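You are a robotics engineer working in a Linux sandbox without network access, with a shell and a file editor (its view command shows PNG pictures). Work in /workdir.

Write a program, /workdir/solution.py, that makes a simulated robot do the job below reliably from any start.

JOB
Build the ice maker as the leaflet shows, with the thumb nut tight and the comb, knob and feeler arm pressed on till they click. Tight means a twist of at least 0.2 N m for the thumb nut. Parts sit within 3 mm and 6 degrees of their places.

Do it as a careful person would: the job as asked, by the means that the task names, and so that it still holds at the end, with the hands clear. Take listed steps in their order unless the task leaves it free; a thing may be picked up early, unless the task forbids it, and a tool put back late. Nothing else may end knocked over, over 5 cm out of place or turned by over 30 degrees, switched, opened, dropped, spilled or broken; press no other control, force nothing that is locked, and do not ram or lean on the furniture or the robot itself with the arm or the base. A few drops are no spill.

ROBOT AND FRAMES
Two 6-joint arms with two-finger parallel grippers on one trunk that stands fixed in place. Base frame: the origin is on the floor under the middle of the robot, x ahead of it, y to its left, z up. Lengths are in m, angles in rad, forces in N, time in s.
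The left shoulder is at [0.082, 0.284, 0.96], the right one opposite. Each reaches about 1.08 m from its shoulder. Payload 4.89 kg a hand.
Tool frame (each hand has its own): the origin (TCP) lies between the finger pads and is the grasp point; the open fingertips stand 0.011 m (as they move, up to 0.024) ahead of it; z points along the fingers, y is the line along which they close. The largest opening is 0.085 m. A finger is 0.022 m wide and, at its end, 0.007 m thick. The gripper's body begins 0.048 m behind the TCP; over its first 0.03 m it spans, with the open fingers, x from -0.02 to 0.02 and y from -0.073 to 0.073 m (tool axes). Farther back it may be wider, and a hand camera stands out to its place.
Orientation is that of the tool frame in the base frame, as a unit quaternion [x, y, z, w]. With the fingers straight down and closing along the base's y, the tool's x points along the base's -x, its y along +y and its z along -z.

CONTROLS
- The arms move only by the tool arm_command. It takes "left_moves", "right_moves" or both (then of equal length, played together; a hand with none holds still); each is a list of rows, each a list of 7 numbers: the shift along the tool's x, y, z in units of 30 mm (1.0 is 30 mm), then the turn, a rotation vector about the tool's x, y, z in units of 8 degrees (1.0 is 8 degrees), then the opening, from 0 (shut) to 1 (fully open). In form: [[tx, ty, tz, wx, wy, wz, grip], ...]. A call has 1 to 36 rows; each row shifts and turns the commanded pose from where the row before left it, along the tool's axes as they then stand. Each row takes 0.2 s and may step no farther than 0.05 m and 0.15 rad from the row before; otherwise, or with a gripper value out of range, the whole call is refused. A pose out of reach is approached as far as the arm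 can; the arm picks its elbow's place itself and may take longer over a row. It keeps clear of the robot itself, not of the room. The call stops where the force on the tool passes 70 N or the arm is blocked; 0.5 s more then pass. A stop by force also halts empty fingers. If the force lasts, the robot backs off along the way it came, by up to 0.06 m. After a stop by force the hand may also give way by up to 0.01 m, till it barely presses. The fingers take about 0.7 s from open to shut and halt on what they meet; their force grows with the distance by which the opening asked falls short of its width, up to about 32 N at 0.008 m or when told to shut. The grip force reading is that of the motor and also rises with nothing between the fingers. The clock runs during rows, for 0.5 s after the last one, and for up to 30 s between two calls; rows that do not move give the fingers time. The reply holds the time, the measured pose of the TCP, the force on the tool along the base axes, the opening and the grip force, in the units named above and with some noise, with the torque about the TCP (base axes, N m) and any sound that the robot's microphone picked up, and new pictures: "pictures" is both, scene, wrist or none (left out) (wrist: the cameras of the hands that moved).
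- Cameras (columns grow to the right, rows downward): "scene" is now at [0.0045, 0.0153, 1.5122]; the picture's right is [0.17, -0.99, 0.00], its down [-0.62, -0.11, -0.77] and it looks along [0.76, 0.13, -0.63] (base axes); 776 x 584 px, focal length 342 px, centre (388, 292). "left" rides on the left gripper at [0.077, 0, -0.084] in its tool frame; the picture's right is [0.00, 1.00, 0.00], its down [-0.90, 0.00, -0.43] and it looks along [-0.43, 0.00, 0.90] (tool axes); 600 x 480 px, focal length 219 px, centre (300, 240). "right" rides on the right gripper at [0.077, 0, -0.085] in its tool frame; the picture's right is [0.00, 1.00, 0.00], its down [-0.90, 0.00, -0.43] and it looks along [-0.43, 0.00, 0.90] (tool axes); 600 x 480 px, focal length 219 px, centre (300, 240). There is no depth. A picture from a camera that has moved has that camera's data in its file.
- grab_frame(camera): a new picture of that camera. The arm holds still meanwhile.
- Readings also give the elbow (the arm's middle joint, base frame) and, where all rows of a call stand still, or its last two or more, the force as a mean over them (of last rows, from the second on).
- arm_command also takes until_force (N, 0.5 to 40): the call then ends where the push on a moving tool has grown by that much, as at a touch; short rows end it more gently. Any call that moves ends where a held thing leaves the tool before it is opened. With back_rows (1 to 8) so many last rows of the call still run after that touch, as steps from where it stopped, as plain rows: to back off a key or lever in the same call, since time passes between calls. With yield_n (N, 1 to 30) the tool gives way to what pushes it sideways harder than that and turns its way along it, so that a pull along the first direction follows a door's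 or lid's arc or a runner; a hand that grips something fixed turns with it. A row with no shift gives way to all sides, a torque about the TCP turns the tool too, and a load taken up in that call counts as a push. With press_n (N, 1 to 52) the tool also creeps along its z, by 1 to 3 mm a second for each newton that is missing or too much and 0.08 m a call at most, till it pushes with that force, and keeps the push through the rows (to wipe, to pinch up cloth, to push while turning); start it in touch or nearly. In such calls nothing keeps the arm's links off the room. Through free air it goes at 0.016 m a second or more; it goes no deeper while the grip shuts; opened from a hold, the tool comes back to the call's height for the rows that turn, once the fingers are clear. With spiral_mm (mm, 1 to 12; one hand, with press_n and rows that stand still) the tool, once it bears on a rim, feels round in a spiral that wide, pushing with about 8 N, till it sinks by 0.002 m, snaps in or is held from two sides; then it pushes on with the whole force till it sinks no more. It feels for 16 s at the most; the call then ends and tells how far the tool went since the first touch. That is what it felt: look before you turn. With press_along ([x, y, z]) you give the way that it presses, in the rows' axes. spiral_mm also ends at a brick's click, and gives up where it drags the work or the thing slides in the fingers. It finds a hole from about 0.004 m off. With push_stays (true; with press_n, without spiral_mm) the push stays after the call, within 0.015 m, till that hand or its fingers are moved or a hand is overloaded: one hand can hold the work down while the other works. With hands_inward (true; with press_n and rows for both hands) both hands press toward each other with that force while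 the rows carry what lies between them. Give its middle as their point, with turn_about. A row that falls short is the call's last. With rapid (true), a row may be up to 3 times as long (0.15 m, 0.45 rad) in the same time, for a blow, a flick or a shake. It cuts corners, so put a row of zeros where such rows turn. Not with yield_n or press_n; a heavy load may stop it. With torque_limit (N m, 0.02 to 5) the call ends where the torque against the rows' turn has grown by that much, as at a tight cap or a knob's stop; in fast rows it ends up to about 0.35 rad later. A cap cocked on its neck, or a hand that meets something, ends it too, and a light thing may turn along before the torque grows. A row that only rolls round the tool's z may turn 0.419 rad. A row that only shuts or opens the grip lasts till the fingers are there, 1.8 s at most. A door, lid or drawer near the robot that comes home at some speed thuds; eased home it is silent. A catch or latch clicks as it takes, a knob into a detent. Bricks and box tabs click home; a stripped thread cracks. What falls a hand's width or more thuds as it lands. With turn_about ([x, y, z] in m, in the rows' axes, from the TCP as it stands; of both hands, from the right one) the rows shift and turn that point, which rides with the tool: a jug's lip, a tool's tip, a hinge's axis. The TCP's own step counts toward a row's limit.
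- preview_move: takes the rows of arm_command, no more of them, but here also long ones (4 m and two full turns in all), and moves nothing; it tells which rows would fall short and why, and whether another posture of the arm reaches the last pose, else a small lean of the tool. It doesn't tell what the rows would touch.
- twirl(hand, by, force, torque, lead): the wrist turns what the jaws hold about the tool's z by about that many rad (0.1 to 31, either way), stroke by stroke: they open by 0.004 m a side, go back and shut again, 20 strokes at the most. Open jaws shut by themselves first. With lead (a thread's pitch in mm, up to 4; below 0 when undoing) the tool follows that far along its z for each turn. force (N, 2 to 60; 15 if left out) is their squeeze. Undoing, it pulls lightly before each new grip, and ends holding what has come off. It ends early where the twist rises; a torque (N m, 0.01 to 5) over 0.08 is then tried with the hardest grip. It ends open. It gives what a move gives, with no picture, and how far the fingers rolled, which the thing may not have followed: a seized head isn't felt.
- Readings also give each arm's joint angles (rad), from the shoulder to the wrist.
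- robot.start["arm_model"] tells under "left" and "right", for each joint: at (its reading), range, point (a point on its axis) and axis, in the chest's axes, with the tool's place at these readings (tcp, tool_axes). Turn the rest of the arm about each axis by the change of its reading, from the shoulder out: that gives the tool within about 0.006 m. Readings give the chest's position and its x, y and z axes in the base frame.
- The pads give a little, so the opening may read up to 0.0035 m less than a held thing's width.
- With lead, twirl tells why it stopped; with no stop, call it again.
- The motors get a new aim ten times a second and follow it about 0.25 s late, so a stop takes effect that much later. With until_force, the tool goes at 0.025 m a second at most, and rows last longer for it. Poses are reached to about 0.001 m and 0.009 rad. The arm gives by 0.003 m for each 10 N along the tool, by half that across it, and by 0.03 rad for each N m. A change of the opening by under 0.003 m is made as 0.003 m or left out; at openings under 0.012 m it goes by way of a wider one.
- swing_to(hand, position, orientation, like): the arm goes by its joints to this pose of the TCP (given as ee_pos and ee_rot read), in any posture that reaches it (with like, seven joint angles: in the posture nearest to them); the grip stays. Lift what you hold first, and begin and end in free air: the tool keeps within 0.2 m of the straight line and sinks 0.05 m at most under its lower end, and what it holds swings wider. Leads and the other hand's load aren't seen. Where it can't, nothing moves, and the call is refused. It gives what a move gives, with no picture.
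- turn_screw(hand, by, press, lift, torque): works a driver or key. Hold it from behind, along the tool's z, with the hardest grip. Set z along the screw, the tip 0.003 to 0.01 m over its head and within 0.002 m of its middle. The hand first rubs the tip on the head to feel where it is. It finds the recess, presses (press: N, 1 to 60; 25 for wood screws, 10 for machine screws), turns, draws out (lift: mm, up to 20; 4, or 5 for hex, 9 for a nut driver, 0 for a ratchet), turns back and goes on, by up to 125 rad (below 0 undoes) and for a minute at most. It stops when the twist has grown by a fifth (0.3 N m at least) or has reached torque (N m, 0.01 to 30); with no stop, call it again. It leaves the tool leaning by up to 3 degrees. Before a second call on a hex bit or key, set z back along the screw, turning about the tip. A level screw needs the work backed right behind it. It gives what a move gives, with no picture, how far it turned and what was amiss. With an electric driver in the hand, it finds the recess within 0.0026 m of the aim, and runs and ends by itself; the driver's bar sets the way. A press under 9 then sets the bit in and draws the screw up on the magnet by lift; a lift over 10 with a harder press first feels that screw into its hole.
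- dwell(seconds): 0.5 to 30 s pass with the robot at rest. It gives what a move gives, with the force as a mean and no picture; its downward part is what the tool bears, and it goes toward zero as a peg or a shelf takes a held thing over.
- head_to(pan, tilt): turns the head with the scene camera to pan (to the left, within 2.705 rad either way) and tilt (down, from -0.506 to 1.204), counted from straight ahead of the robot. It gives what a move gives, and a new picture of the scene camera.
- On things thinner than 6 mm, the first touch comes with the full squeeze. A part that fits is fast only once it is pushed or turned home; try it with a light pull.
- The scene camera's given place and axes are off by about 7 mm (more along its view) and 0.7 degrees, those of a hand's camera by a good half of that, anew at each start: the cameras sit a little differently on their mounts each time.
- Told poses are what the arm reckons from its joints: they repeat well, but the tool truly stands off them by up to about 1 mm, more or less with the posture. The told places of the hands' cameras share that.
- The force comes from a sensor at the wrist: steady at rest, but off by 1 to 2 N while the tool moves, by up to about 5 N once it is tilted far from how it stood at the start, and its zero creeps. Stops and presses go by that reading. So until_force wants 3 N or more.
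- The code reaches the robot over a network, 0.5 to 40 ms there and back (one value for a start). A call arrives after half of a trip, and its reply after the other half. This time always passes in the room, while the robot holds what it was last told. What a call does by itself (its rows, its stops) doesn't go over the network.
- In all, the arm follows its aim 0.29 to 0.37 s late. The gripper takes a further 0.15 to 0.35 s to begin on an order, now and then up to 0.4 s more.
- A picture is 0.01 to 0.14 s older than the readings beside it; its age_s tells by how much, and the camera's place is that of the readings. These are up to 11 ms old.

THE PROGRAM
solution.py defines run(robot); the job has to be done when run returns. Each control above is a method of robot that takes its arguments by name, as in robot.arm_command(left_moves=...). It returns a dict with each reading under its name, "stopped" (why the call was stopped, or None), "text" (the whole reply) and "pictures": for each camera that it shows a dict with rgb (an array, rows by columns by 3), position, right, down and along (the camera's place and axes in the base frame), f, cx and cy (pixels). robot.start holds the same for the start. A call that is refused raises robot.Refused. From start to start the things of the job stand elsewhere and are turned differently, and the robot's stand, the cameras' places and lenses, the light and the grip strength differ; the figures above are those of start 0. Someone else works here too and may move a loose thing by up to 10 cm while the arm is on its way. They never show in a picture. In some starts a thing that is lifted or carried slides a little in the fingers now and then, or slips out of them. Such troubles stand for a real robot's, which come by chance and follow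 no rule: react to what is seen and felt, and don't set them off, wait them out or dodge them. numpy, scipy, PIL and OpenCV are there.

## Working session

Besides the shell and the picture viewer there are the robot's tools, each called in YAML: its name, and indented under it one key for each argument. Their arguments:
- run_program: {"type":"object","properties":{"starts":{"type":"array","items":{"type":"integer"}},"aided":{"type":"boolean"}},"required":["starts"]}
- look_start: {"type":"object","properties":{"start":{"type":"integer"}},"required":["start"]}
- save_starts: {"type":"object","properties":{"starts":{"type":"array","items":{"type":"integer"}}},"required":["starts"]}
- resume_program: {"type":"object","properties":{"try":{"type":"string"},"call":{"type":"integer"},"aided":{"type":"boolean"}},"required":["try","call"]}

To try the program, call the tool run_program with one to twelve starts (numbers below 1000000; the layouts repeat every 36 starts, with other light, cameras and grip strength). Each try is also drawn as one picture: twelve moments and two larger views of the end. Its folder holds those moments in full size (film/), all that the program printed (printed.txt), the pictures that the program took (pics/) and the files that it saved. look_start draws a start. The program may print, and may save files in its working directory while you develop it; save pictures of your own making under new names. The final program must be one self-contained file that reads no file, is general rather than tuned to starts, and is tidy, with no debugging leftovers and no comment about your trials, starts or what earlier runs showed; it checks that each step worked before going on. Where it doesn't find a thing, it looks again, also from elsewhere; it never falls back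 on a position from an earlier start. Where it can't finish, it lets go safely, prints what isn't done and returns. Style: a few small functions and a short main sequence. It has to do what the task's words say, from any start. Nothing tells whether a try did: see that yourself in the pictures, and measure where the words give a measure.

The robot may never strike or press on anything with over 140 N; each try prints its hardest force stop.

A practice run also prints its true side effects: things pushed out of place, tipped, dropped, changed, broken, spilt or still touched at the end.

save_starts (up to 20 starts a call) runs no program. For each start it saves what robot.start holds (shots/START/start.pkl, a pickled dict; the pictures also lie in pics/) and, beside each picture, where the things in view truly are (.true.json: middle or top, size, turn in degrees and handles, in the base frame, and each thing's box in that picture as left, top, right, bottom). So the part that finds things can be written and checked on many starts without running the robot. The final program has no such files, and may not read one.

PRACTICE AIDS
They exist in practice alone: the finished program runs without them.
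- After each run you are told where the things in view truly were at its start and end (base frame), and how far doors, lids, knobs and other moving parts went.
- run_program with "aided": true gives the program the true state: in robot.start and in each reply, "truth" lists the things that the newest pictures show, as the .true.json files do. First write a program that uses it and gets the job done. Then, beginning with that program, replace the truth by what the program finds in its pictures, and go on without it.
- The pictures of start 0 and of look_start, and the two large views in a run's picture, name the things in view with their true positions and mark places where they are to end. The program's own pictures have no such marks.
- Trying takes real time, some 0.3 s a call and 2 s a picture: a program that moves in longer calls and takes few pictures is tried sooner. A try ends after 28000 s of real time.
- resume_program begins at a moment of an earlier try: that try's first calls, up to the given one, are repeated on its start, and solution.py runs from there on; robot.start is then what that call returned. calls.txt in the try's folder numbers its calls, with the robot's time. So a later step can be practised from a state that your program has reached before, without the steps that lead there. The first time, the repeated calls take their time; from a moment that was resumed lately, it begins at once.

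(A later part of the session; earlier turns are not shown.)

View /workdir/v/a.png

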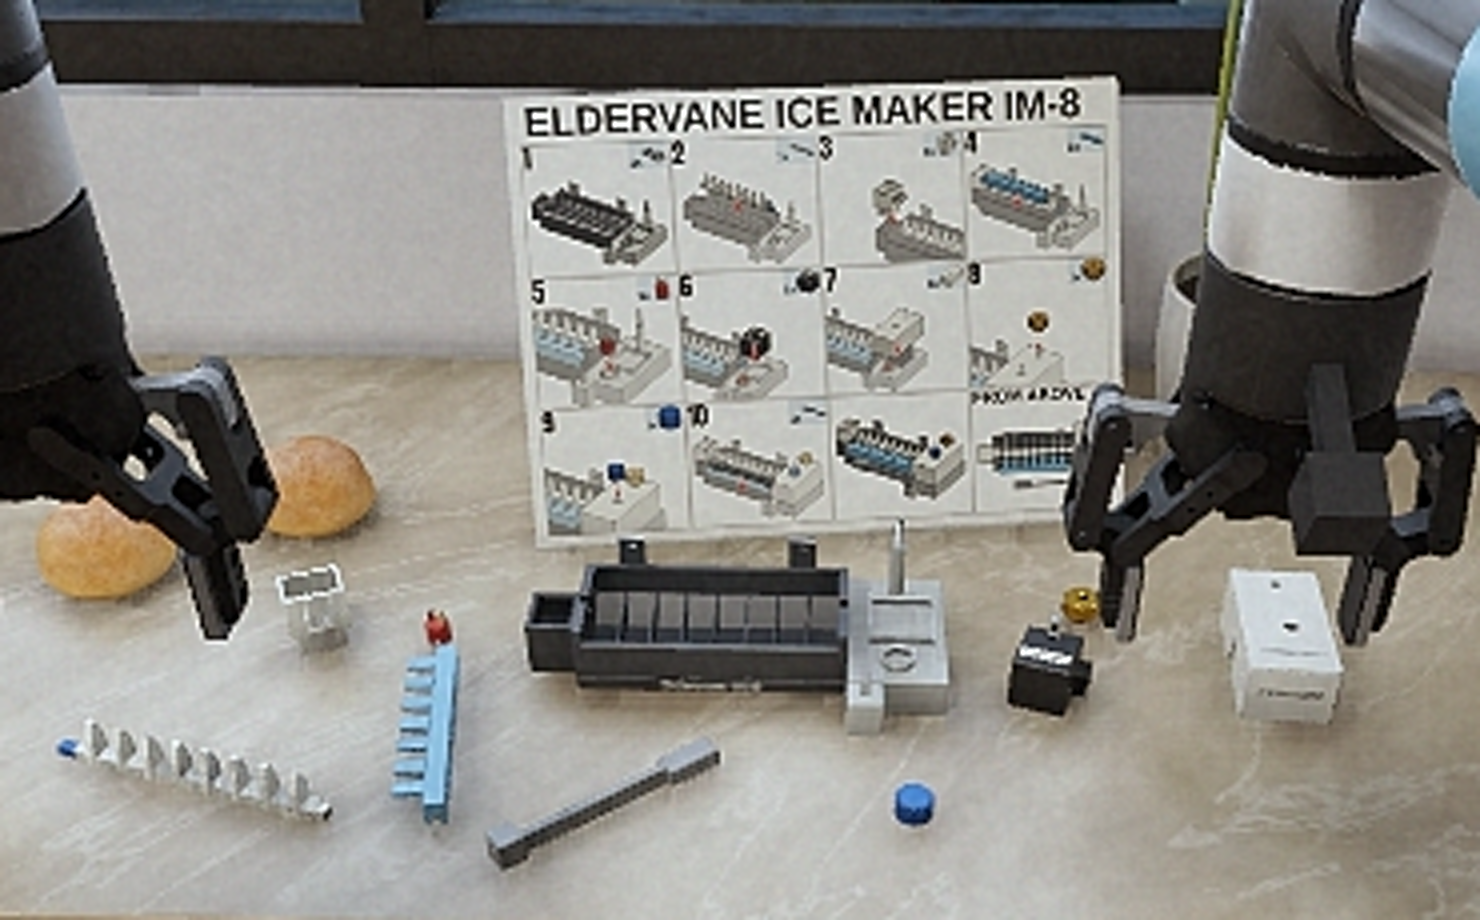

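```bash
cd /workdir; cat > lib.py <<'EOF'
import numpy as np, cv2, pickle
from scipy.spatial.transform import Rotation as Rot
DOWN=np.diag([-1.,1.,-1.])
def Rz(a): return Rot.from_rotvec([0,0,a]).as_matrix()
def Ry(a): return Rot.from_rotvec([0,a,0]).as_matrix()
def Rx(a): return Rot.from_rotvec([a,0,0]).as_matrix()
D=np.radians
CAM=np.array([0.077,0,-0.0845]); ALONG=np.array([-0.431,0,0.902])
def ray(p,u,v):
    d=np.array(p['along'])+(u-p['cx'])/p['f']*np.array(p['right'])+(v-p['cy'])/p['f']*np.array(p['down'])
    return d
def hit(p,u,v,z):
    d=ray(p,u,v); o=np.array(p['position']); return o+d*(z-o[2])/d[2]
def proj(p,X):
    X=np.asarray(X)-p['position']; z=X@p['along']
    return np.stack([p['cx']+p['f']*(X@p['right'])/z,p['cy']+p['f']*(X@p['down'])/z],-1)
class Arm:
    def __init__(s,robot,side):
        s.robot=robot; s.side=side; s.update(robot.start); s.grip=min(1,s.width/0.085); s.sync()
    def update(s,r):
        s.r=r; s.pos=np.array(r[s.side+'_ee_pos']); s.R=Rot.from_quat(r[s.side+'_ee_rot']).as_matrix()
        s.width=r[s.side+'_width']; s.force=np.array(r[s.side+'_ft_force']); return r
    def sync(s): s.cp=s.pos.copy(); s.cR=s.R.copy()
    def rows(s,way,step=0.04,turn=0.12):
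        p,R=s.pos,s.R; out=[]
        for q,Q in way:
            q=np.asarray(q,float); Q=R if Q is None else Q
            w=Rot.from_matrix(R.T@Q).as_rotvec()
            n=int(max(1,np.ceil(np.linalg.norm(q-p)/step),np.ceil(np.linalg.norm(w)/turn)))
            for i in range(n):
                Ri=R@Rot.from_rotvec(w*i/n).as_matrix()
                out.append([*(Ri.T@(q-p)/n/0.03),*(w/n/D(8)),s.grip])
            p,R=q,Q
        return [[float(x) for x in r] for r in out]
    def cmd(s,rows,**k):
        return s.update(s.robot.arm_command(**{s.side+'_moves':rows},**k))
    def go(s,p,R=None,step=0.04,settle=0,**k):
        rows=s.rows([(p,R)],step)+[[0,0,0,0,0,0,s.grip]]*settle
        while len(rows)>36:
            r=s.cmd(rows[:36],**{a:b for a,b in k.items() if a!='pictures'}); rows=rows[36:]
            if r['stopped']: print('STOP',r['stopped']); return r
        r=s.cmd(rows,**k)
        if r['stopped']: print('STOP',r['stopped'])
        return r
    def setgrip(s,w):
        s.grip=float(np.clip(w/0.085,0,1)); return s.cmd([[0,0,0,0,0,0,s.grip]])
    def pic(s):
        r=s.robot.grab_frame(camera=s.side); p=r['pictures'][s.side]; p['tcp']=s.pos.copy(); p['R']=s.R.copy(); p['side']=s.side; p['width']=s.width; p['truth']=r.get('truth'); return p
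    def lookat(s,target,dist,R,off=0):
        a=R@Ry(off)@ALONG
        p=np.asarray(target)-a*dist-R@CAM
        s.go(p,R,settle=1); print('look',np.round(p,3),'err',np.round((s.pos-p)*1000,1),np.round(np.degrees(Rot.from_matrix(R.T@s.R).as_rotvec()),2),s.r[s.side+'_joint angles']); return s.pic()
EOF
python3 -c "
from lib import *
p=pickle.load(open('shots/2/start.pkl','rb'))['pictures']['scene']
print(hit(p,324,247,.885),hit(p,467,240,.885))
for z in [1.1,1.15,1.2,1.25]: print(hit(p,316,135,z),hit(p,469,129,z))
"
```

```text
[0.946277   0.21585544 0.885     ] [ 0.99670847 -0.18986911  0.885     ]
[1.22582048 0.2620514  1.1       ] [ 1.29674106 -0.20375307  1.1       ]
[1.07745912 0.23058393 1.15      ] [ 1.1397582  -0.17859466  1.15      ]
[0.92909777 0.19911646 1.2       ] [ 0.98277533 -0.15343625  1.2       ]
[0.78073642 0.16764899 1.25      ] [ 0.82579246 -0.12827784  1.25      ]
```

```bash
cd /workdir; cat > solution.py <<'EOF'
import sys; sys.path.insert(0,'/workdir')
from lib import *
def run(robot):
    a=Arm(robot,'right'); P=[]
    BL=np.array([0.946,0.216,0.885]); BR=np.array([0.997,-0.19,0.885]); UP=np.array([0.076,0.01,0.285])
    yaw=D(7)
    a.go([0.7,-0.1,1.15],DOWN)
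    for v,pitch,dist in [(0.76,45,0.16),(0.47,40,0.16),(0.17,15,0.17)]:
        for u in [0.13,0.38,0.62,0.87]:
            t=BL+(BR-BL)*u+UP*v
            P.append(a.lookat(t,dist,Rz(yaw)@Ry(-D(pitch))@DOWN))
    a.go([0.8,0,1.1],DOWN)
    for y in [0.18,0.09,-0.02]:
        P.append(a.lookat([0.82,y,0.92],0.18,Ry(D(25))@DOWN))
    for y in [-0.02,0.09,0.18]:
        P.append(a.lookat([0.82,y,0.92],0.18,DOWN))
    pickle.dump(P,open('P.pkl','wb'))
EOF
```

```text
(no output)
```

run_program:
  starts: [2]
  aided: true

```text
start 2: the program ran to its end; ended at 26 s after 38 calls; force stops 0; side effects: none; picture: runs/004_start2/film.png
truly, at the start (base frame, m): ejector rake middle [0.702, 0.383, 0.9], turned 73.0 degrees; fill cup middle [0.837, 0.34, 0.908], turned -156.0 degrees; mold thermostat middle [0.847, 0.266, 0.893], turned 68.0 degrees; drive module middle [0.802, -0.127, 0.91], turned 71.0 degrees; head cover middle [0.833, -0.272, 0.905], turned -93.0 degrees; stripper comb middle [0.744, 0.253, 0.893], turned 8.0 degrees; thumb nut middle [0.885, -0.155, 0.893], turned -64.0 degrees; size knob middle [0.69, -0.039, 0.892], turned 54.0 degrees; feeler arm middle [0.688, 0.137, 0.894], turned 129.0 degrees; ice mold middle [0.824, 0.07, 0.926], turned -90.0 degrees
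truly, at the end (base frame, m): ejector rake middle [0.702, 0.383, 0.9], turned 73.0 degrees; fill cup middle [0.837, 0.34, 0.908], turned -156.0 degrees; mold thermostat middle [0.847, 0.266, 0.893], turned 68.0 degrees; drive module middle [0.802, -0.127, 0.91], turned 71.0 degrees; head cover middle [0.833, -0.272, 0.905], turned -93.0 degrees; stripper comb middle [0.744, 0.253, 0.893], turned 8.0 degrees; thumb nut middle [0.885, -0.155, 0.893], turned -64.0 degrees; size knob middle [0.69, -0.039, 0.892], turned 54.0 degrees; feeler arm middle [0.688, 0.137, 0.894], turned 129.0 degrees; ice mold middle [0.824, 0.07, 0.926], turned -90.0 degrees; leaflet middle [1.074, 0.023, 1.018], turned -83.0 degrees; bread roll middle [1.0, 0.39, 0.908]; snake plant middle [1.11, -0.3, 1.135], turned 90.0 degrees
look [0.974 0.166 1.15 ] err [-115.2 -112.    -1.1] [ 1.06 18.8   2.61] [0.429, 1.1, 0.0, 0.023, 1.557, 1.716, 0.325]
look [0.987 0.065 1.15 ] err [-118.5  -10.7    0. ] [ 0.73 16.89  2.72] [0.426, 1.108, 0.0, 0.019, 1.597, 1.717, 0.319]
look [ 0.999 -0.033  1.15 ] err [-25.8  15.8  -1. ] [0.23 2.97 0.28] [0.312, 1.182, 0.0, 0.021, 1.927, 1.702, 0.148]
look [ 1.012 -0.134  1.15 ] err [-0.4 -0.3  0.6] [-0.2  -0.02  0.01] [0.162, 0.993, 0.0, 0.429, 2.206, 1.595, 0.028]
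look [0.956 0.164 1.07 ] err [  31.6 -175.5   45.9] [-0.1  -3.26 -0.11] [0.312, 1.203, 0.0, 0.08, 2.028, 1.7, 0.138]
look [0.969 0.062 1.07 ] err [ 13.3 -58.2  35.2] [-0.09 -2.65  0.02] [0.332, 1.227, 0.0, 0.052, 2.014, 1.712, 0.155]
look [ 0.981 -0.035  1.07 ] err [-0.8  0.1  0.6] [-0.21 -0.08  0.12] [0.286, 1.054, 0.0, 0.461, 2.208, 1.672, 0.127]
look [ 0.994 -0.136  1.07 ] err [0.4 0.4 1. ] [ 0.14 -0.05 -0.25] [0.166, 0.948, 0.0, 0.665, 2.309, 1.602, 0.03]
look [0.951 0.163 1.001] err [  27.1 -195.5   45.5] [ -0.05 -16.5   -0.02] [0.284, 1.246, 0.0, 0.052, 1.841, 1.656, 0.14]
look [0.964 0.062 1.001] err [ 12.8 -92.4  42.8] [  0.07 -16.38   0.08] [0.288, 1.218, 0.0, 0.115, 1.874, 1.656, 0.143]
look [ 0.976 -0.036  1.001] err [-0.   4.2 41.1] [ -0.09 -15.56   0.12] [0.286, 1.255, 0.0, 0.038, 1.822, 1.653, 0.143]
look [ 0.989 -0.137  1.001] err [-11.9  78.2  30. ] [  0.02 -12.01  -0.08] [0.253, 1.258, 0.0, 0.026, 1.752, 1.63, 0.117]
look [0.852 0.18  0.991] err [  24.3 -205.6   76.8] [ -0.32 -37.5   -3.42] [0.312, 1.121, 0.0, 0.093, 1.426, 1.614, 0.253]
look [0.852 0.09  0.991] err [  23.6 -115.2   75.9] [ -0.32 -37.05  -3.42] [0.314, 1.15, 0.0, 0.03, 1.388, 1.613, 0.253]
look [ 0.852 -0.02   0.991] err [22.1 -5.5 73.6] [ -0.32 -36.47  -3.41] [0.312, 1.147, 0.0, 0.042, 1.386, 1.609, 0.253]
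look [ 0.819 -0.02   0.998] err [ 0.1  0.4 -0.6] [0.   0.   0.23] [0.328, 1.009, 0.0, 0.424, 1.435, 1.571, 0.332]
look [0.819 0.09  0.998] err [ -1.5 -62.   -0.7] [-0.46 -0.46  0.23] [0.38, 1.211, 0.0, 0.023, 1.243, 1.567, 0.384]
look [0.819 0.18  0.998] err [  -3.3 -148.3   -0.9] [-0.46 -0.46  0.23] [0.384, 1.215, 0.0, 0.019, 1.244, 1.567, 0.389]
```

```bash
cd /workdir; ls runs/004_start2 runs/004_start2/pics | head -70; head -20 runs/004_start2/calls.txt; cat > rect.py <<'EOF'
from lib import *
P=pickle.load(open('runs/004_start2/P.pkl','rb'))
for i in [2,3,6,7,9,11]:
    cv2.imwrite(f'v/l{i}.png',cv2.resize(P[i]['rgb'][::-1,::-1,::-1],None,fx=2.5,fy=2.5,interpolation=cv2.INTER_CUBIC))
print(P[15]['truth'])
EOF
python3 rect.py
```

```text
runs/004_start2:
P.pkl
calls.txt
film
film.png
pics
printed.txt
solution.py

runs/004_start2/pics:
000_left.json
000_left.png
000_right.json
000_right.png
000_scene.json
000_scene.png
003_right.json
003_right.png
005_right.json
005_right.png
008_right.json
008_right.png
010_right.json
010_right.png
012_right.json
012_right.png
014_right.json
014_right.png
017_right.json
017_right.png
019_right.json
019_right.png
021_right.json
021_right.png
023_right.json
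023_right.png
025_right.json
025_right.png
028_right.json
028_right.png
031_right.json
031_right.png
033_right.json
033_right.png
035_right.json
035_right.png
038_right.json
038_right.png
040_right.json
040_right.png
042_right.json
042_right.png
1 1.8 s arm_command
2 3.7 s arm_command
3 3.7 s grab_frame
4 4.6 s arm_command
5 4.6 s grab_frame
6 6.1 s arm_command
7 6.1 s grab_frame
8 7.8 s arm_command
9 7.8 s grab_frame
10 9.7 s arm_command
11 9.7 s grab_frame
12 10.7 s arm_command
13 10.7 s grab_frame
14 12.0 s arm_command
15 12.0 s grab_frame
16 13.5 s arm_command
17 13.5 s grab_frame
18 15.0 s arm_command
19 15.0 s grab_frame
20 15.9 s arm_command
[{'name': 'ejector rake', 'centre': [0.702, 0.383, 0.9], 'size': [0.183, 0.012, 0.031], 'yaw': 73.0, 'tilt': 0, 'foot_top_z': [0.885, 0.916]}, {'name': 'fill cup', 'centre': [0.837, 0.34, 0.908], 'size': [0.044, 0.038, 0.046], 'yaw': -156.0, 'tilt': 0, 'foot_top_z': [0.885, 0.931]}, {'name': 'mold thermostat', 'centre': [0.847, 0.266, 0.893], 'size': [0.016, 0.016, 0.016], 'yaw': 68.0, 'tilt': 0, 'foot_top_z': [0.885, 0.901]}, {'name': 'drive module', 'centre': [0.802, -0.127, 0.91], 'size': [0.045, 0.04, 0.051], 'yaw': 71.0, 'tilt': 0, 'foot_top_z': [0.885, 0.936]}, {'name': 'head cover', 'centre': [0.833, -0.272, 0.905], 'size': [0.054, 0.104, 0.04], 'yaw': -93.0, 'tilt': 0, 'foot_top_z': [0.885, 0.925]}, {'name': 'stripper comb', 'centre': [0.744, 0.253, 0.893], 'size': [0.15, 0.03, 0.017], 'yaw': 8.0, 'tilt': 0, 'foot_top_z': [0.885, 0.902]}, {'name': 'thumb nut', 'centre': [0.885, -0.155, 0.893], 'size': [0.025, 0.024, 0.017], 'yaw': -64.0, 'tilt': 0, 'foot_top_z': [0.885, 0.902]}, {'name': 'size knob', 'centre': [0.69, -0.039, 0.892], 'size': [0.022, 0.022, 0.015], 'yaw': 54.0, 'tilt': 0, 'foot_top_z': [0.885, 0.9]}, {'name':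 'feeler arm', 'centre': [0.688, 0.137, 0.894], 'size': [0.148, 0.016, 0.018], 'yaw': 129.0, 'tilt': 0, 'foot_top_z': [0.885, 0.903]}, {'name': 'ice mold', 'centre': [0.824, 0.07, 0.926], 'size': [0.264, 0.134, 0.083], 'yaw': -90.0, 'tilt': 0, 'foot_top_z': [0.885, 0.968]}, {'name': 'leaflet', 'centre': [1.074, 0.023, 1.018], 'size': [0.42, 0.193, 0.265], 'yaw': -83.0, 'tilt': 0, 'foot_top_z': [0.885, 1.15]}, {'name': 'snake plant', 'centre': [1.11, -0.3, 1.135], 'size': [0.168, 0.168, 0.5], 'yaw': 90.0, 'tilt': 0, 'foot_top_z': [0.885, 1.385]}]
```

View /workdir/runs/004_start2/film.png

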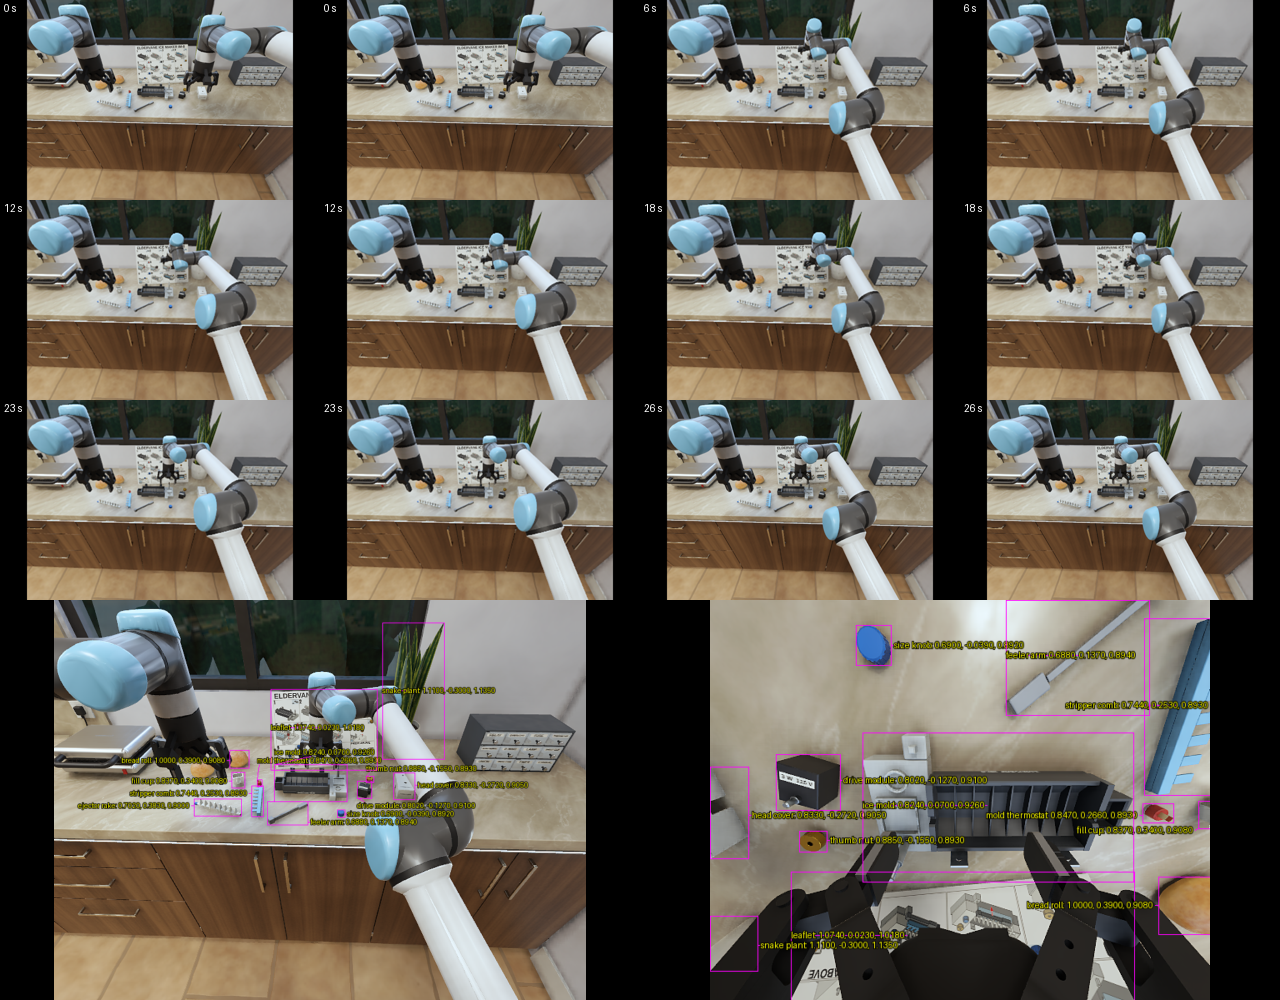

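View /workdir/v/l6.png

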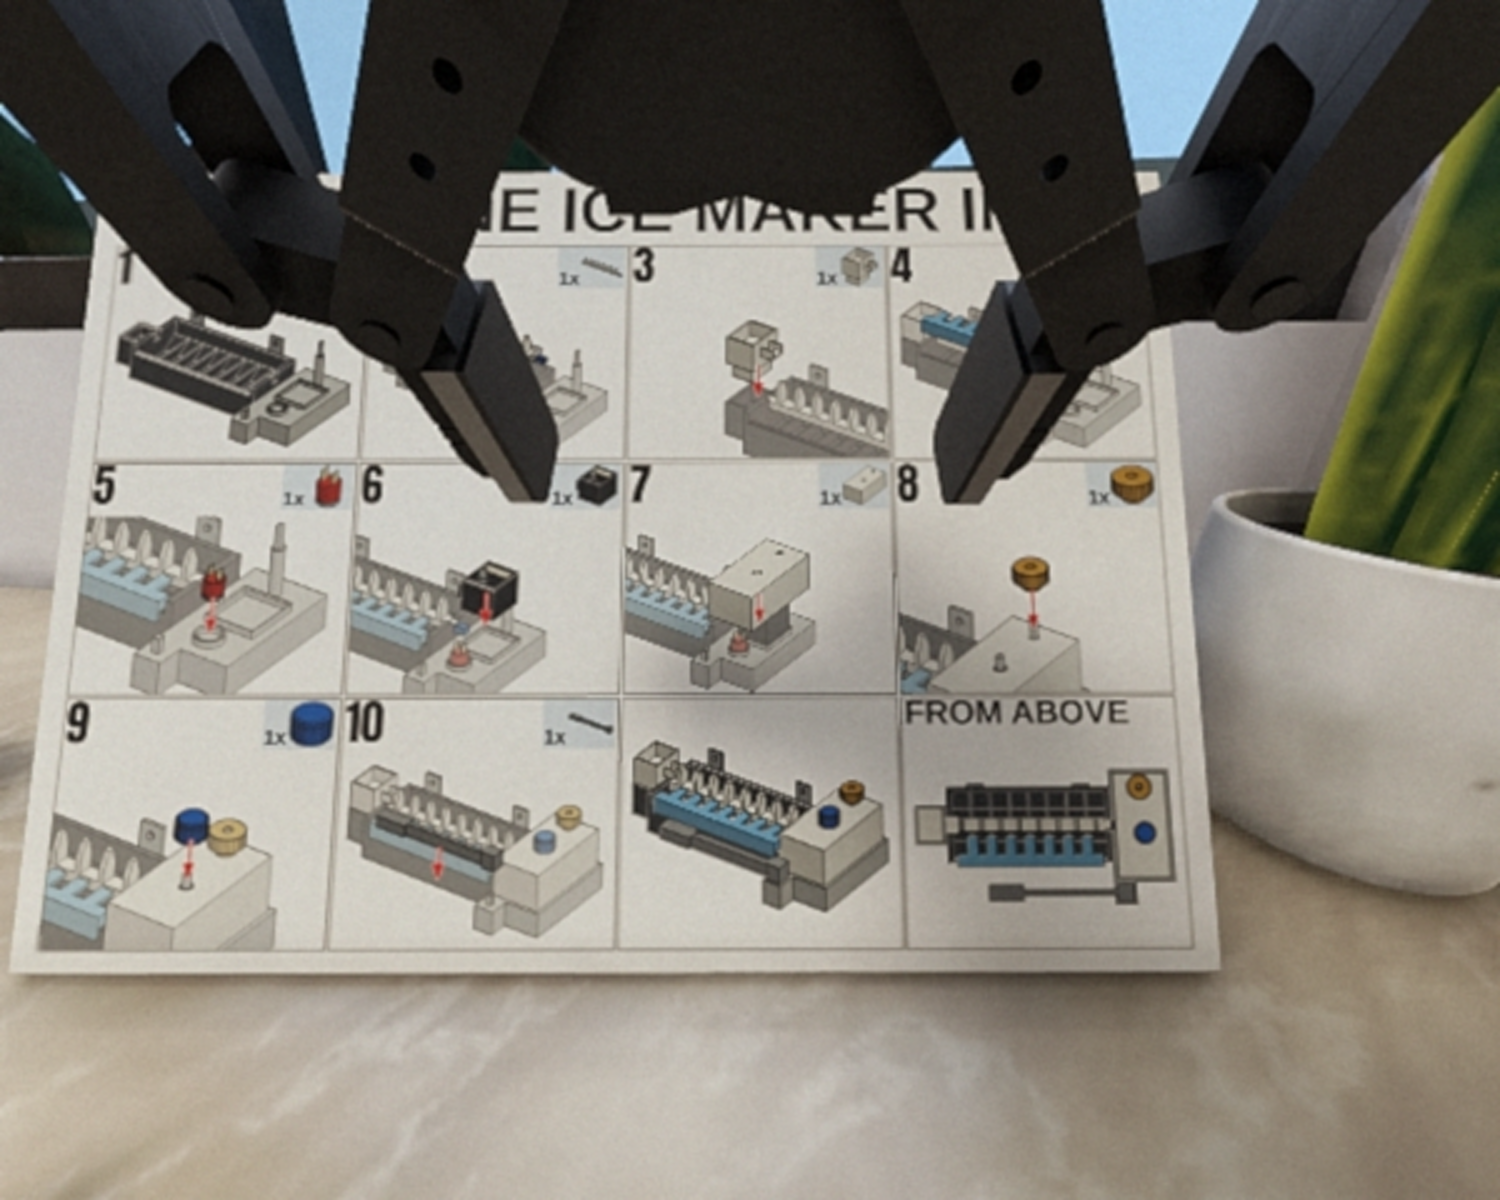

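```bash
cd /workdir; cat > stands.py <<'EOF'
from lib import *
import json
def top(p,z=0.915,res=0.002):
    xs=np.arange(1.2,0.5,-res); ys=np.arange(0.7,-0.7,-res)
    X,Y=np.meshgrid(xs,ys,indexing='ij'); uv=proj(p,np.stack([X,Y,0*X+z],-1)).astype(np.float32)
    return cv2.remap(p['rgb'],uv[...,0],uv[...,1],cv2.INTER_LINEAR)
ref=top(pickle.load(open('shots/2/start.pkl','rb'))['pictures']['scene'])
i0,j0=int((1.2-.824)/.002),int((.7-.07)/.002)
T=ref[i0-35:i0+35,j0-70:j0+70]
L={}
for s in range(36):
    d=pickle.load(open(f'shots/{s}/start.pkl','rb'))
    m=cv2.matchTemplate(top(d['pictures']['scene']),T,cv2.TM_CCOEFF_NORMED)
    _,v,_,(j,i)=cv2.minMaxLoc(m)
    x,y=1.2-(i+35)*.002,.7-(j+70)*.002
    xr,yr=.824+round((x-.824)/.05)*.05,.07+round((y-.07)/.05)*.05
    Th={}
    for c in ['scene','left','right']:
        for t in json.load(open(f'shots/{s}/pics/000_{c}.true.json'))['things']: Th[t['name']]=t
    dl=lambda x,y:np.hypot(x-.06,y-.42); dr=lambda x,y:np.hypot(x-.06,y+.42)
    print(s,round(v,2),round(x,3),round(y,3),'->',round(xr,3),round(yr,3),'mid L %.3f R %.3f head L %.3f R %.3f'%(dl(xr+.01,yr+.015),dr(xr+.01,yr+.015),dl(xr+.045,yr-.105),dr(xr+.045,yr-.105)),' '.join('%s:%s%.2f'%(n.split()[1][:4],'L' if dl(*t['centre'][:2])<dr(*t['centre'][:2]) else 'R',min(dl(*t['centre'][:2]),dr(*t['centre'][:2]))) for n,t in Th.items() if n!='ice mold'))
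    L[s]=dict(mold=(xr,yr),things=Th)
pickle.dump(L,open('layouts.pkl','wb'))
EOF
python3 stands.py
```

```text
0 0.93 0.784 0.118 -> 0.774 0.12 mid L 0.778 R 0.912 head L 0.860 R 0.875 rake:L0.66 cup:L0.69 ther:L0.79 modu:R0.86 cove:R0.74 comb:L0.67 nut:R0.68 knob:R0.79 arm:L0.65
1 0.91 0.882 -0.08 -> 0.874 -0.08 mid L 0.956 R 0.897 head L 1.051 R 0.891 rake:L0.71 cup:L0.83 ther:L0.76 modu:R0.76 cove:R0.80 comb:L0.91 nut:R0.87 knob:L0.80 arm:R0.75
2 1.0 0.824 0.072 -> 0.824 0.07 mid L 0.843 R 0.924 head L 0.928 R 0.896 rake:L0.64 cup:L0.78 ther:L0.80 modu:R0.80 cove:R0.79 comb:L0.70 nut:R0.87 knob:R0.74 arm:L0.69
3 0.93 0.872 0.084 -> 0.874 0.07 mid L 0.889 R 0.966 head L 0.972 R 0.941 rake:L0.66 cup:L0.69 ther:L0.83 modu:R0.83 cove:R0.83 comb:L0.73 nut:R0.88 knob:R0.76 arm:R0.82
4 0.94 0.844 0.016 -> 0.824 0.02 mid L 0.864 R 0.898 head L 0.954 R 0.876 rake:L0.63 cup:L0.85 ther:L0.79 modu:R0.78 cove:R0.78 comb:L0.64 nut:R0.67 knob:R0.72 arm:L0.70
5 0.95 0.834 0.08 -> 0.824 0.07 mid L 0.843 R 0.924 head L 0.928 R 0.896 rake:L0.65 cup:L0.72 ther:L0.75 modu:R0.73 cove:R0.74 comb:L0.77 nut:R0.75 knob:R0.90 arm:R0.84
6 0.9 0.816 -0.074 -> 0.824 -0.08 mid L 0.913 R 0.852 head L 1.010 R 0.842 rake:L0.68 cup:L0.80 ther:L0.90 modu:R0.72 cove:R0.63 comb:L0.76 nut:L0.73 knob:R0.65 arm:R0.70
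7 0.9 0.848 -0.136 -> 0.824 -0.13 mid L 0.941 R 0.832 head L 1.041 R 0.830 rake:L0.69 cup:L0.86 ther:L0.82 modu:R0.75 cove:R0.80 comb:L0.75 nut:R0.84 knob:R0.65 arm:R0.74
8 0.92 0.856 0.084 -> 0.874 0.07 mid L 0.889 R 0.966 head L 0.972 R 0.941 rake:L0.65 cup:L0.79 ther:L0.85 modu:R0.79 cove:R0.75 comb:L0.68 nut:L0.74 knob:R0.76 arm:R0.69
9 0.96 0.832 0.066 -> 0.824 0.07 mid L 0.843 R 0.924 head L 0.928 R 0.896 rake:L0.64 cup:L0.74 ther:L0.84 modu:R0.81 cove:R0.69 comb:L0.65 nut:R0.88 knob:R0.70 arm:L0.75
10 0.92 0.806 0.068 -> 0.824 0.07 mid L 0.843 R 0.924 head L 0.928 R 0.896 rake:L0.61 cup:L0.69 ther:L0.65 modu:R0.83 cove:R0.72 comb:L0.79 nut:R0.69 knob:R0.75 arm:R0.76
11 0.92 0.828 -0.024 -> 0.824 -0.03 mid L 0.888 R 0.874 head L 0.981 R 0.858 rake:L0.64 cup:L0.86 ther:L0.73 modu:R0.88 cove:R0.73 comb:L0.77 nut:R0.80 knob:L0.76 arm:R0.73
12 0.92 0.834 0.062 -> 0.824 0.07 mid L 0.843 R 0.924 head L 0.928 R 0.896 rake:L0.63 cup:L0.69 ther:L0.81 modu:R0.84 cove:R0.72 comb:L0.73 nut:R0.95 knob:R0.75 arm:R0.75
13 0.92 0.804 -0.016 -> 0.824 -0.03 mid L 0.888 R 0.874 head L 0.981 R 0.858 rake:L0.63 cup:L0.72 ther:L0.89 modu:R0.66 cove:R0.65 comb:L0.78 nut:R0.77 knob:R0.78 arm:R0.75
14 0.93 0.776 0.118 -> 0.774 0.12 mid L 0.778 R 0.912 head L 0.860 R 0.875 rake:L0.61 cup:L0.62 ther:L0.83 modu:R0.78 cove:R0.74 comb:L0.62 nut:R0.86 knob:R0.72 arm:L0.66
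15 0.87 0.906 -0.114 -> 0.924 -0.13 mid L 1.025 R 0.926 head L 1.120 R 0.928 rake:L0.79 cup:R0.72 modu:R0.80 cove:R0.81 comb:L0.73 nut:R0.72 knob:R0.67 arm:R0.69
16 0.9 0.802 0.072 -> 0.824 0.07 mid L 0.843 R 0.924 head L 0.928 R 0.896 rake:L0.66 cup:L0.66 ther:L0.72 modu:R0.68 cove:R0.76 comb:L0.84 nut:R0.78 knob:R0.88 arm:L0.76
17 0.93 0.816 -0.012 -> 0.824 -0.03 mid L 0.888 R 0.874 head L 0.981 R 0.858 rake:L0.64 cup:L0.80 ther:L0.71 modu:R0.76 cove:R0.71 comb:L0.62 nut:R0.70 knob:R0.67 arm:R0.68
18 0.88 0.834 -0.084 -> 0.824 -0.08 mid L 0.913 R 0.852 head L 1.010 R 0.842 rake:L0.71 cup:L0.83 ther:L0.89 modu:R0.74 cove:R0.62 comb:L0.78 nut:R0.82 knob:R0.66 arm:R0.70
19 0.89 0.862 0.076 -> 0.874 0.07 mid L 0.889 R 0.966 head L 0.972 R 0.941 rake:L0.70 cup:L0.84 ther:L0.72 modu:R0.77 cove:R0.79 comb:L0.66 nut:R0.89 knob:R0.67 arm:L0.74
20 0.89 0.844 -0.124 -> 0.824 -0.13 mid L 0.941 R 0.832 head L 1.041 R 0.830 rake:L0.68 cup:L0.88 ther:L0.78 modu:R0.67 cove:R0.82 comb:L0.79 nut:R0.92 knob:R0.79 arm:R0.69
21 0.95 0.834 0.076 -> 0.824 0.07 mid L 0.843 R 0.924 head L 0.928 R 0.896 rake:L0.65 cup:L0.74 ther:L0.74 modu:R0.87 cove:R0.71 comb:L0.72 nut:L0.77 knob:R0.72 arm:L0.66
22 0.94 0.824 -0.02 -> 0.824 -0.03 mid L 0.888 R 0.874 head L 0.981 R 0.858 rake:L0.75 cup:L0.78 ther:L0.72 modu:R0.80 cove:R0.65 comb:L0.68 nut:R0.72 knob:R0.71 arm:L0.72
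23 0.89 0.852 0.038 -> 0.874 0.02 mid L 0.910 R 0.941 head L 0.996 R 0.922 rake:L0.63 cup:L0.68 ther:L0.71 modu:R0.78 cove:R0.79 comb:L0.72 nut:R0.73 knob:R0.67 arm:R0.73
24 0.95 0.828 0.028 -> 0.824 0.02 mid L 0.864 R 0.898 head L 0.954 R 0.876 rake:L0.62 cup:L0.69 ther:L0.90 modu:R0.84 cove:R0.70 comb:L0.72 nut:L0.72 knob:R0.78 arm:R0.70
25 0.92 0.858 0.022 -> 0.874 0.02 mid L 0.910 R 0.941 head L 0.996 R 0.922 rake:L0.61 cup:L0.69 ther:L0.71 modu:R0.73 cove:R0.66 comb:L0.72 nut:R0.87 knob:R0.81 arm:L0.76
26 0.86 0.852 -0.078 -> 0.874 -0.08 mid L 0.956 R 0.897 head L 1.051 R 0.891 rake:L0.79 cup:L0.87 ther:L0.69 modu:R0.68 cove:R0.80 comb:L0.66 nut:R0.75 knob:R0.70 arm:R0.72
27 0.95 0.774 0.11 -> 0.774 0.12 mid L 0.778 R 0.912 head L 0.860 R 0.875 rake:L0.60 cup:L0.79 ther:L0.85 modu:R0.75 cove:R0.71 comb:L0.65 nut:R0.72 knob:R0.89 arm:L0.66
28 0.9 0.846 -0.098 -> 0.824 -0.08 mid L 0.913 R 0.852 head L 1.010 R 0.842 rake:L0.77 cup:L0.79 ther:L0.75 modu:R0.73 cove:R0.79 comb:L0.61 nut:R0.81 knob:R0.67 arm:R0.73
29 0.9 0.878 -0.078 -> 0.874 -0.08 mid L 0.956 R 0.897 head L 1.051 R 0.891 rake:L0.70 cup:L0.79 ther:L0.81 modu:R0.89 cove:R0.69 comb:L0.92 nut:R0.77 knob:R0.80 arm:R0.74
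30 0.9 0.82 -0.112 -> 0.824 -0.13 mid L 0.941 R 0.832 head L 1.041 R 0.830 rake:L0.68 cup:L0.85 ther:L0.89 modu:R0.66 cove:R0.64 comb:L0.80 nut:R0.84 knob:R0.66 arm:R0.73
31 0.92 0.9 0.032 -> 0.924 0.02 mid L 0.955 R 0.985 head L 1.040 R 0.969 rake:L0.67 cup:L0.85 ther:L0.78 modu:R0.73 cove:R0.83 comb:L0.84 nut:R0.76 knob:R0.79 arm:L0.78
32 0.66 1.092 -0.508 -> 1.074 -0.53 mid L 1.387 R 1.028 head L 1.495 R 1.081 rake:L0.67 cup:L0.86 ther:L0.71 modu:R0.77 cove:R0.69 comb:L0.65 nut:R0.85 knob:R0.65 arm:R0.74
33 0.73 0.884 -0.084 -> 0.874 -0.08 mid L 0.956 R 0.897 head L 1.051 R 0.891 rake:L0.72 cup:L0.86 ther:L0.83 modu:R0.84 cove:R0.78 comb:L0.79 nut:R0.77 knob:R0.76 arm:R0.73
34 0.86 0.878 -0.064 -> 0.874 -0.08 mid L 0.956 R 0.897 head L 1.051 R 0.891 rake:L0.70 cup:L0.77 ther:L0.79 modu:R0.86 cove:R0.85 comb:L0.78 nut:R0.70 knob:R0.73 arm:R0.73
35 0.95 0.838 0.076 -> 0.824 0.07 mid L 0.843 R 0.924 head L 0.928 R 0.896 rake:L0.67 cup:L0.85 ther:L0.74 modu:R0.83 cove:R0.79 comb:L0.71 nut:R0.89 knob:R0.76 arm:L0.72
```

```bash
cd /workdir; python3 - <<'EOF'
import re
s=open('stands.py').read()
s=s.replace("ref=top(pickle.load(open('shots/2/start.pkl','rb'))['pictures']['scene'])","""def fixed(s):
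    p=dict(pickle.load(open(f'shots/{s}/start.pkl','rb'))['pictures']['scene'])
    d=[]
    for t in json.load(open(f'shots/{s}/pics/000_scene.true.json'))['things']:
        if t['size'][0]<0.06:
            b=t['box']; d.append(np.array([b[0]+b[2],b[1]+b[3]])/2-proj(p,t['centre']))
    d=np.median(d,0); p['cx']+=d[0]; p['cy']+=d[1]; p['d']=d
    return p
ref=top(fixed(2))""").replace("top(d['pictures']['scene'])","top(fixed(s))").replace("_,v,_,(j,i)=","m[:,400:]=0; m[:80]=0; _,v,_,(j,i)=").replace("print(s,","print(s,np.round(fixed(s)['d'],1),")
open('stands.py','w').write(s)
EOF
python3 stands.py | cut -c1-100
```

```text
0 [5.1 0.7] 0.93 0.776 0.13 -> 0.774 0.12 mid L 0.778 R 0.912 head L 0.860 R 0.875 rake:L0.66 cup:L0
1 [1.6 0.2] 0.91 0.874 -0.078 -> 0.874 -0.08 mid L 0.956 R 0.897 head L 1.051 R 0.891 rake:L0.71 cup
2 [0.9 2.2] 1.0 0.824 0.072 -> 0.824 0.07 mid L 0.843 R 0.924 head L 0.928 R 0.896 rake:L0.64 cup:L0
3 [-2.7  2.3] 0.95 0.876 0.074 -> 0.874 0.07 mid L 0.889 R 0.966 head L 0.972 R 0.941 rake:L0.66 cup
4 [ 4.4 -2. ] 0.95 0.824 0.024 -> 0.824 0.02 mid L 0.864 R 0.898 head L 0.954 R 0.876 rake:L0.63 cup
5 [-1.1 -0.2] 0.95 0.824 0.074 -> 0.824 0.07 mid L 0.843 R 0.924 head L 0.928 R 0.896 rake:L0.65 cupTraceback (most recent call last):
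  File "/workdir/stands.py", line 21, in <module>
    m=cv2.matchTemplate(top(fixed(s)),T,cv2.TM_CCOEFF_NORMED)
                            ~~~~~^^^
  File "/workdir/stands.py", line 12, in fixed
    b=t['box']; d.append(np.array([b[0]+b[2],b[1]+b[3]])/2-proj(p,t['centre']))
      ~^^^^^^^
KeyError: 'box'
```

```bash
cd /workdir; sed -i "s/if t\['size'\]\[0\]<0.06:/if t['size'][0]<0.06 and 'box' in t:/" stands.py; python3 stands.py | cut -c1-90
```

```text
0 [5.1 0.7] 0.93 0.776 0.13 -> 0.774 0.12 mid L 0.778 R 0.912 head L 0.860 R 0.875 rake:L0
1 [1.6 0.2] 0.91 0.874 -0.078 -> 0.874 -0.08 mid L 0.956 R 0.897 head L 1.051 R 0.891 rake
2 [0.9 2.2] 1.0 0.824 0.072 -> 0.824 0.07 mid L 0.843 R 0.924 head L 0.928 R 0.896 rake:L0
3 [-2.7  2.3] 0.95 0.876 0.074 -> 0.874 0.07 mid L 0.889 R 0.966 head L 0.972 R 0.941 rake
4 [ 4.4 -2. ] 0.95 0.824 0.024 -> 0.824 0.02 mid L 0.864 R 0.898 head L 0.954 R 0.876 rake
5 [-1.1 -0.2] 0.95 0.824 0.074 -> 0.824 0.07 mid L 0.843 R 0.924 head L 0.928 R 0.896 rake
6 [1.  3.4] 0.9 0.826 -0.076 -> 0.824 -0.08 mid L 0.913 R 0.852 head L 1.010 R 0.842 rake:
7 [ 3.3 -3. ] 0.89 0.824 -0.126 -> 0.824 -0.13 mid L 0.941 R 0.832 head L 1.041 R 0.830 ra
8 [-2.1 -4.9] 0.91 0.822 0.07 -> 0.824 0.07 mid L 0.843 R 0.924 head L 0.928 R 0.896 rake:
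9 [3.5 1.1] 0.96 0.828 0.076 -> 0.824 0.07 mid L 0.843 R 0.924 head L 0.928 R 0.896 rake:L
10 [2.1 6. ] 0.95 0.822 0.072 -> 0.824 0.07 mid L 0.843 R 0.924 head L 0.928 R 0.896 rake:
11 [0.7 1.5] 0.93 0.824 -0.026 -> 0.824 -0.03 mid L 0.888 R 0.874 head L 0.981 R 0.858 rak
12 [5.7 0.5] 0.94 0.824 0.074 -> 0.824 0.07 mid L 0.843 R 0.924 head L 0.928 R 0.896 rake:
13 [-1.9  6.2] 0.94 0.826 -0.026 -> 0.824 -0.03 mid L 0.888 R 0.874 head L 0.981 R 0.858 r
14 [2.5 2.4] 0.92 0.778 0.124 -> 0.774 0.12 mid L 0.778 R 0.912 head L 0.860 R 0.875 rake:
15 [-4.6 -2.1] 0.88 0.882 -0.13 -> 0.874 -0.13 mid L 0.982 R 0.879 head L 1.080 R 0.879 ra
16 [0.5 6. ] 0.94 0.822 0.074 -> 0.824 0.07 mid L 0.843 R 0.924 head L 0.928 R 0.896 rake:
17 [-3.6  3.4] 0.93 0.826 -0.028 -> 0.824 -0.03 mid L 0.888 R 0.874 head L 0.981 R 0.858 r
18 [2.  0.4] 0.91 0.828 -0.078 -> 0.824 -0.08 mid L 0.913 R 0.852 head L 1.010 R 0.842 rak
19 [ 2.  -5.2] 0.94 0.82 0.076 -> 0.824 0.07 mid L 0.843 R 0.924 head L 0.928 R 0.896 rake
20 [-0.2 -1.3] 0.89 0.828 -0.128 -> 0.824 -0.13 mid L 0.941 R 0.832 head L 1.041 R 0.830 r
21 [0.2 0.1] 0.95 0.824 0.074 -> 0.824 0.07 mid L 0.843 R 0.924 head L 0.928 R 0.896 rake:
22 [-1.2  1.9] 0.95 0.824 -0.026 -> 0.824 -0.03 mid L 0.888 R 0.874 head L 0.981 R 0.858 r
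23 [-2.8 -3.9] 0.94 0.824 0.024 -> 0.824 0.02 mid L 0.864 R 0.898 head L 0.954 R 0.876 rak
24 [-1.2  1.2] 0.95 0.824 0.022 -> 0.824 0.02 mid L 0.864 R 0.898 head L 0.954 R 0.876 rak
25 [ 1.6 -4.4] 0.96 0.826 0.024 -> 0.824 0.02 mid L 0.864 R 0.898 head L 0.954 R 0.876 rak
26 [ 0.8 -2.9] 0.89 0.826 -0.076 -> 0.824 -0.08 mid L 0.913 R 0.852 head L 1.010 R 0.842 r
27 [5.7 2.5] 0.94 0.776 0.122 -> 0.774 0.12 mid L 0.778 R 0.912 head L 0.860 R 0.875 rake:
28 [ 8.7 -3.5] 0.91 0.82 -0.076 -> 0.824 -0.08 mid L 0.913 R 0.852 head L 1.010 R 0.842 ra
29 [1.8 1.6] 0.9 0.876 -0.074 -> 0.874 -0.08 mid L 0.956 R 0.897 head L 1.051 R 0.891 rake
30 [-2.8  2.8] 0.89 0.826 -0.126 -> 0.824 -0.13 mid L 0.941 R 0.832 head L 1.041 R 0.830 r
31 [-3.3 -3.7] 0.93 0.874 0.022 -> 0.874 0.02 mid L 0.910 R 0.941 head L 0.996 R 0.922 rak
32 [ 0.2 -3.5] 0.71 0.824 -0.026 -> 0.824 -0.03 mid L 0.888 R 0.874 head L 0.981 R 0.858 r
33 [3.8 0.1] 0.73 0.874 -0.074 -> 0.874 -0.08 mid L 0.956 R 0.897 head L 1.051 R 0.891 rak
34 [-2.8  1.5] 0.87 0.876 -0.076 -> 0.874 -0.08 mid L 0.956 R 0.897 head L 1.051 R 0.891 r
35 [ 0.9 -1.2] 0.94 0.822 0.074 -> 0.824 0.07 mid L 0.843 R 0.924 head L 0.928 R 0.896 rak
```

```bash
cd /workdir; cat >> lib.py <<'EOF'
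def ik(side,p,R):
    """returns (spare reach, roll joint, wrist2)"""
    sg=1 if side=='right' else -1
    W=np.asarray(p)-0.242*R[:,2]-np.array([0.06,-0.42*sg,0.96])
    az=np.arctan2(W[1],W[0])-sg*np.arcsin(0.134/np.hypot(W[0],W[1]))
    n=np.array([-np.sin(az),np.cos(az),0]); rad=np.array([np.cos(az),np.sin(az),0])
    a=np.cross(R[:,2],n); a/=np.linalg.norm(a)
    C=W-0.1*a
    return 0.817-np.hypot(C@rad,C[2]), np.arctan2(a@R[:,1],-a@R[:,0]), np.arccos(n@R[:,2])
def lookpose(target,dist,R,off=0):
    return np.asarray(target)-R@Ry(off)@ALONG*dist-R@CAM
EOF
python3 -c "
from lib import *
print(ik('right',[0.8175,0.028,0.997],DOWN),ik('right',[0.819,-0.02,0.998],DOWN),.817-np.sqrt(.425**2+.392**2+2*.425*.392*np.cos(.424)),ik('left',[0.4833, 0.3539, 1.2273],DOWN))"
cat > solution.py <<'EOF'
import sys; sys.path.insert(0,'/workdir')
from lib import *
def run(robot):
    P=[]
    T={t['name']:t for t in robot.start['truth']}
    def views(a,name,t,dist,zmin,vs):
        for yaw,pitch in vs:
            R=Rz(D(yaw))@Ry(-D(pitch))@DOWN
            d=dist
            while True:
                p=lookpose(t,d,R,D(5))
                if p[2]>zmin and (p+R@CAM)[2]>zmin+0.03: break
                d+=0.005
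            m,roll,_=ik(a.side,p,R)
            if m<0.003 or abs(roll)>3.0: print('skip',name,yaw,pitch); continue
            q=a.lookat(t,d,R,D(5)); q['name']=name; P.append(q)
    def up(a,t):
        a.go([a.pos[0]-0.03,a.pos[1],1.03]); a.go([min(t[0],0.75),t[1],1.03],DOWN)
    a=Arm(robot,'left')
    up(a,[0.75,0.13])
    V=[(0,-20),(0,0),(0,35),(45,20),(90,-20),(90,20),(135,0),(0,10),(-45,20),(-90,-20),(-90,0),(-90,35),(-135,10),(-180,-20),(-180,20)]
    for nm,t in [('mold_end',[0.785,0.22,0.915]),('mold_mid',[0.785,0.13,0.915]),('mold_head',[0.77,0.02,0.91])]:
        views(a,nm,t,0.12,0.99,V); up(a,t)
    V=[(0,-20),(0,35),(60,25),(120,25),(-60,25),(-120,25),(-170,25)]
    for n in ['fill cup','feeler arm','ejector rake','stripper comb','mold thermostat']:
        t=T[n]['centre']; up(a,t); views(a,n,t,0.11,0.95,V)
    up(a,[0.5,0.4])
    a=Arm(robot,'right')
    for n in ['thumb nut','size knob','drive module','head cover']:
        t=T[n]['centre']; up(a,t); views(a,n,t,0.11,0.99 if n in('size knob','drive module') else 0.95,V)
    pickle.dump(P,open('P.pkl','wb'))
EOF
```

```text
(np.float64(-0.0018009501208384737), np.float64(0.3812297093374003), np.float64(1.5707963267948966)) (np.float64(0.018851838670778553), np.float64(0.3281927515157028), np.float64(1.5707963267948966)) 0.018260781416848726 (np.float64(0.2223609594208814), np.float64(0.16320491903786882), np.float64(1.5707963267948966))
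```

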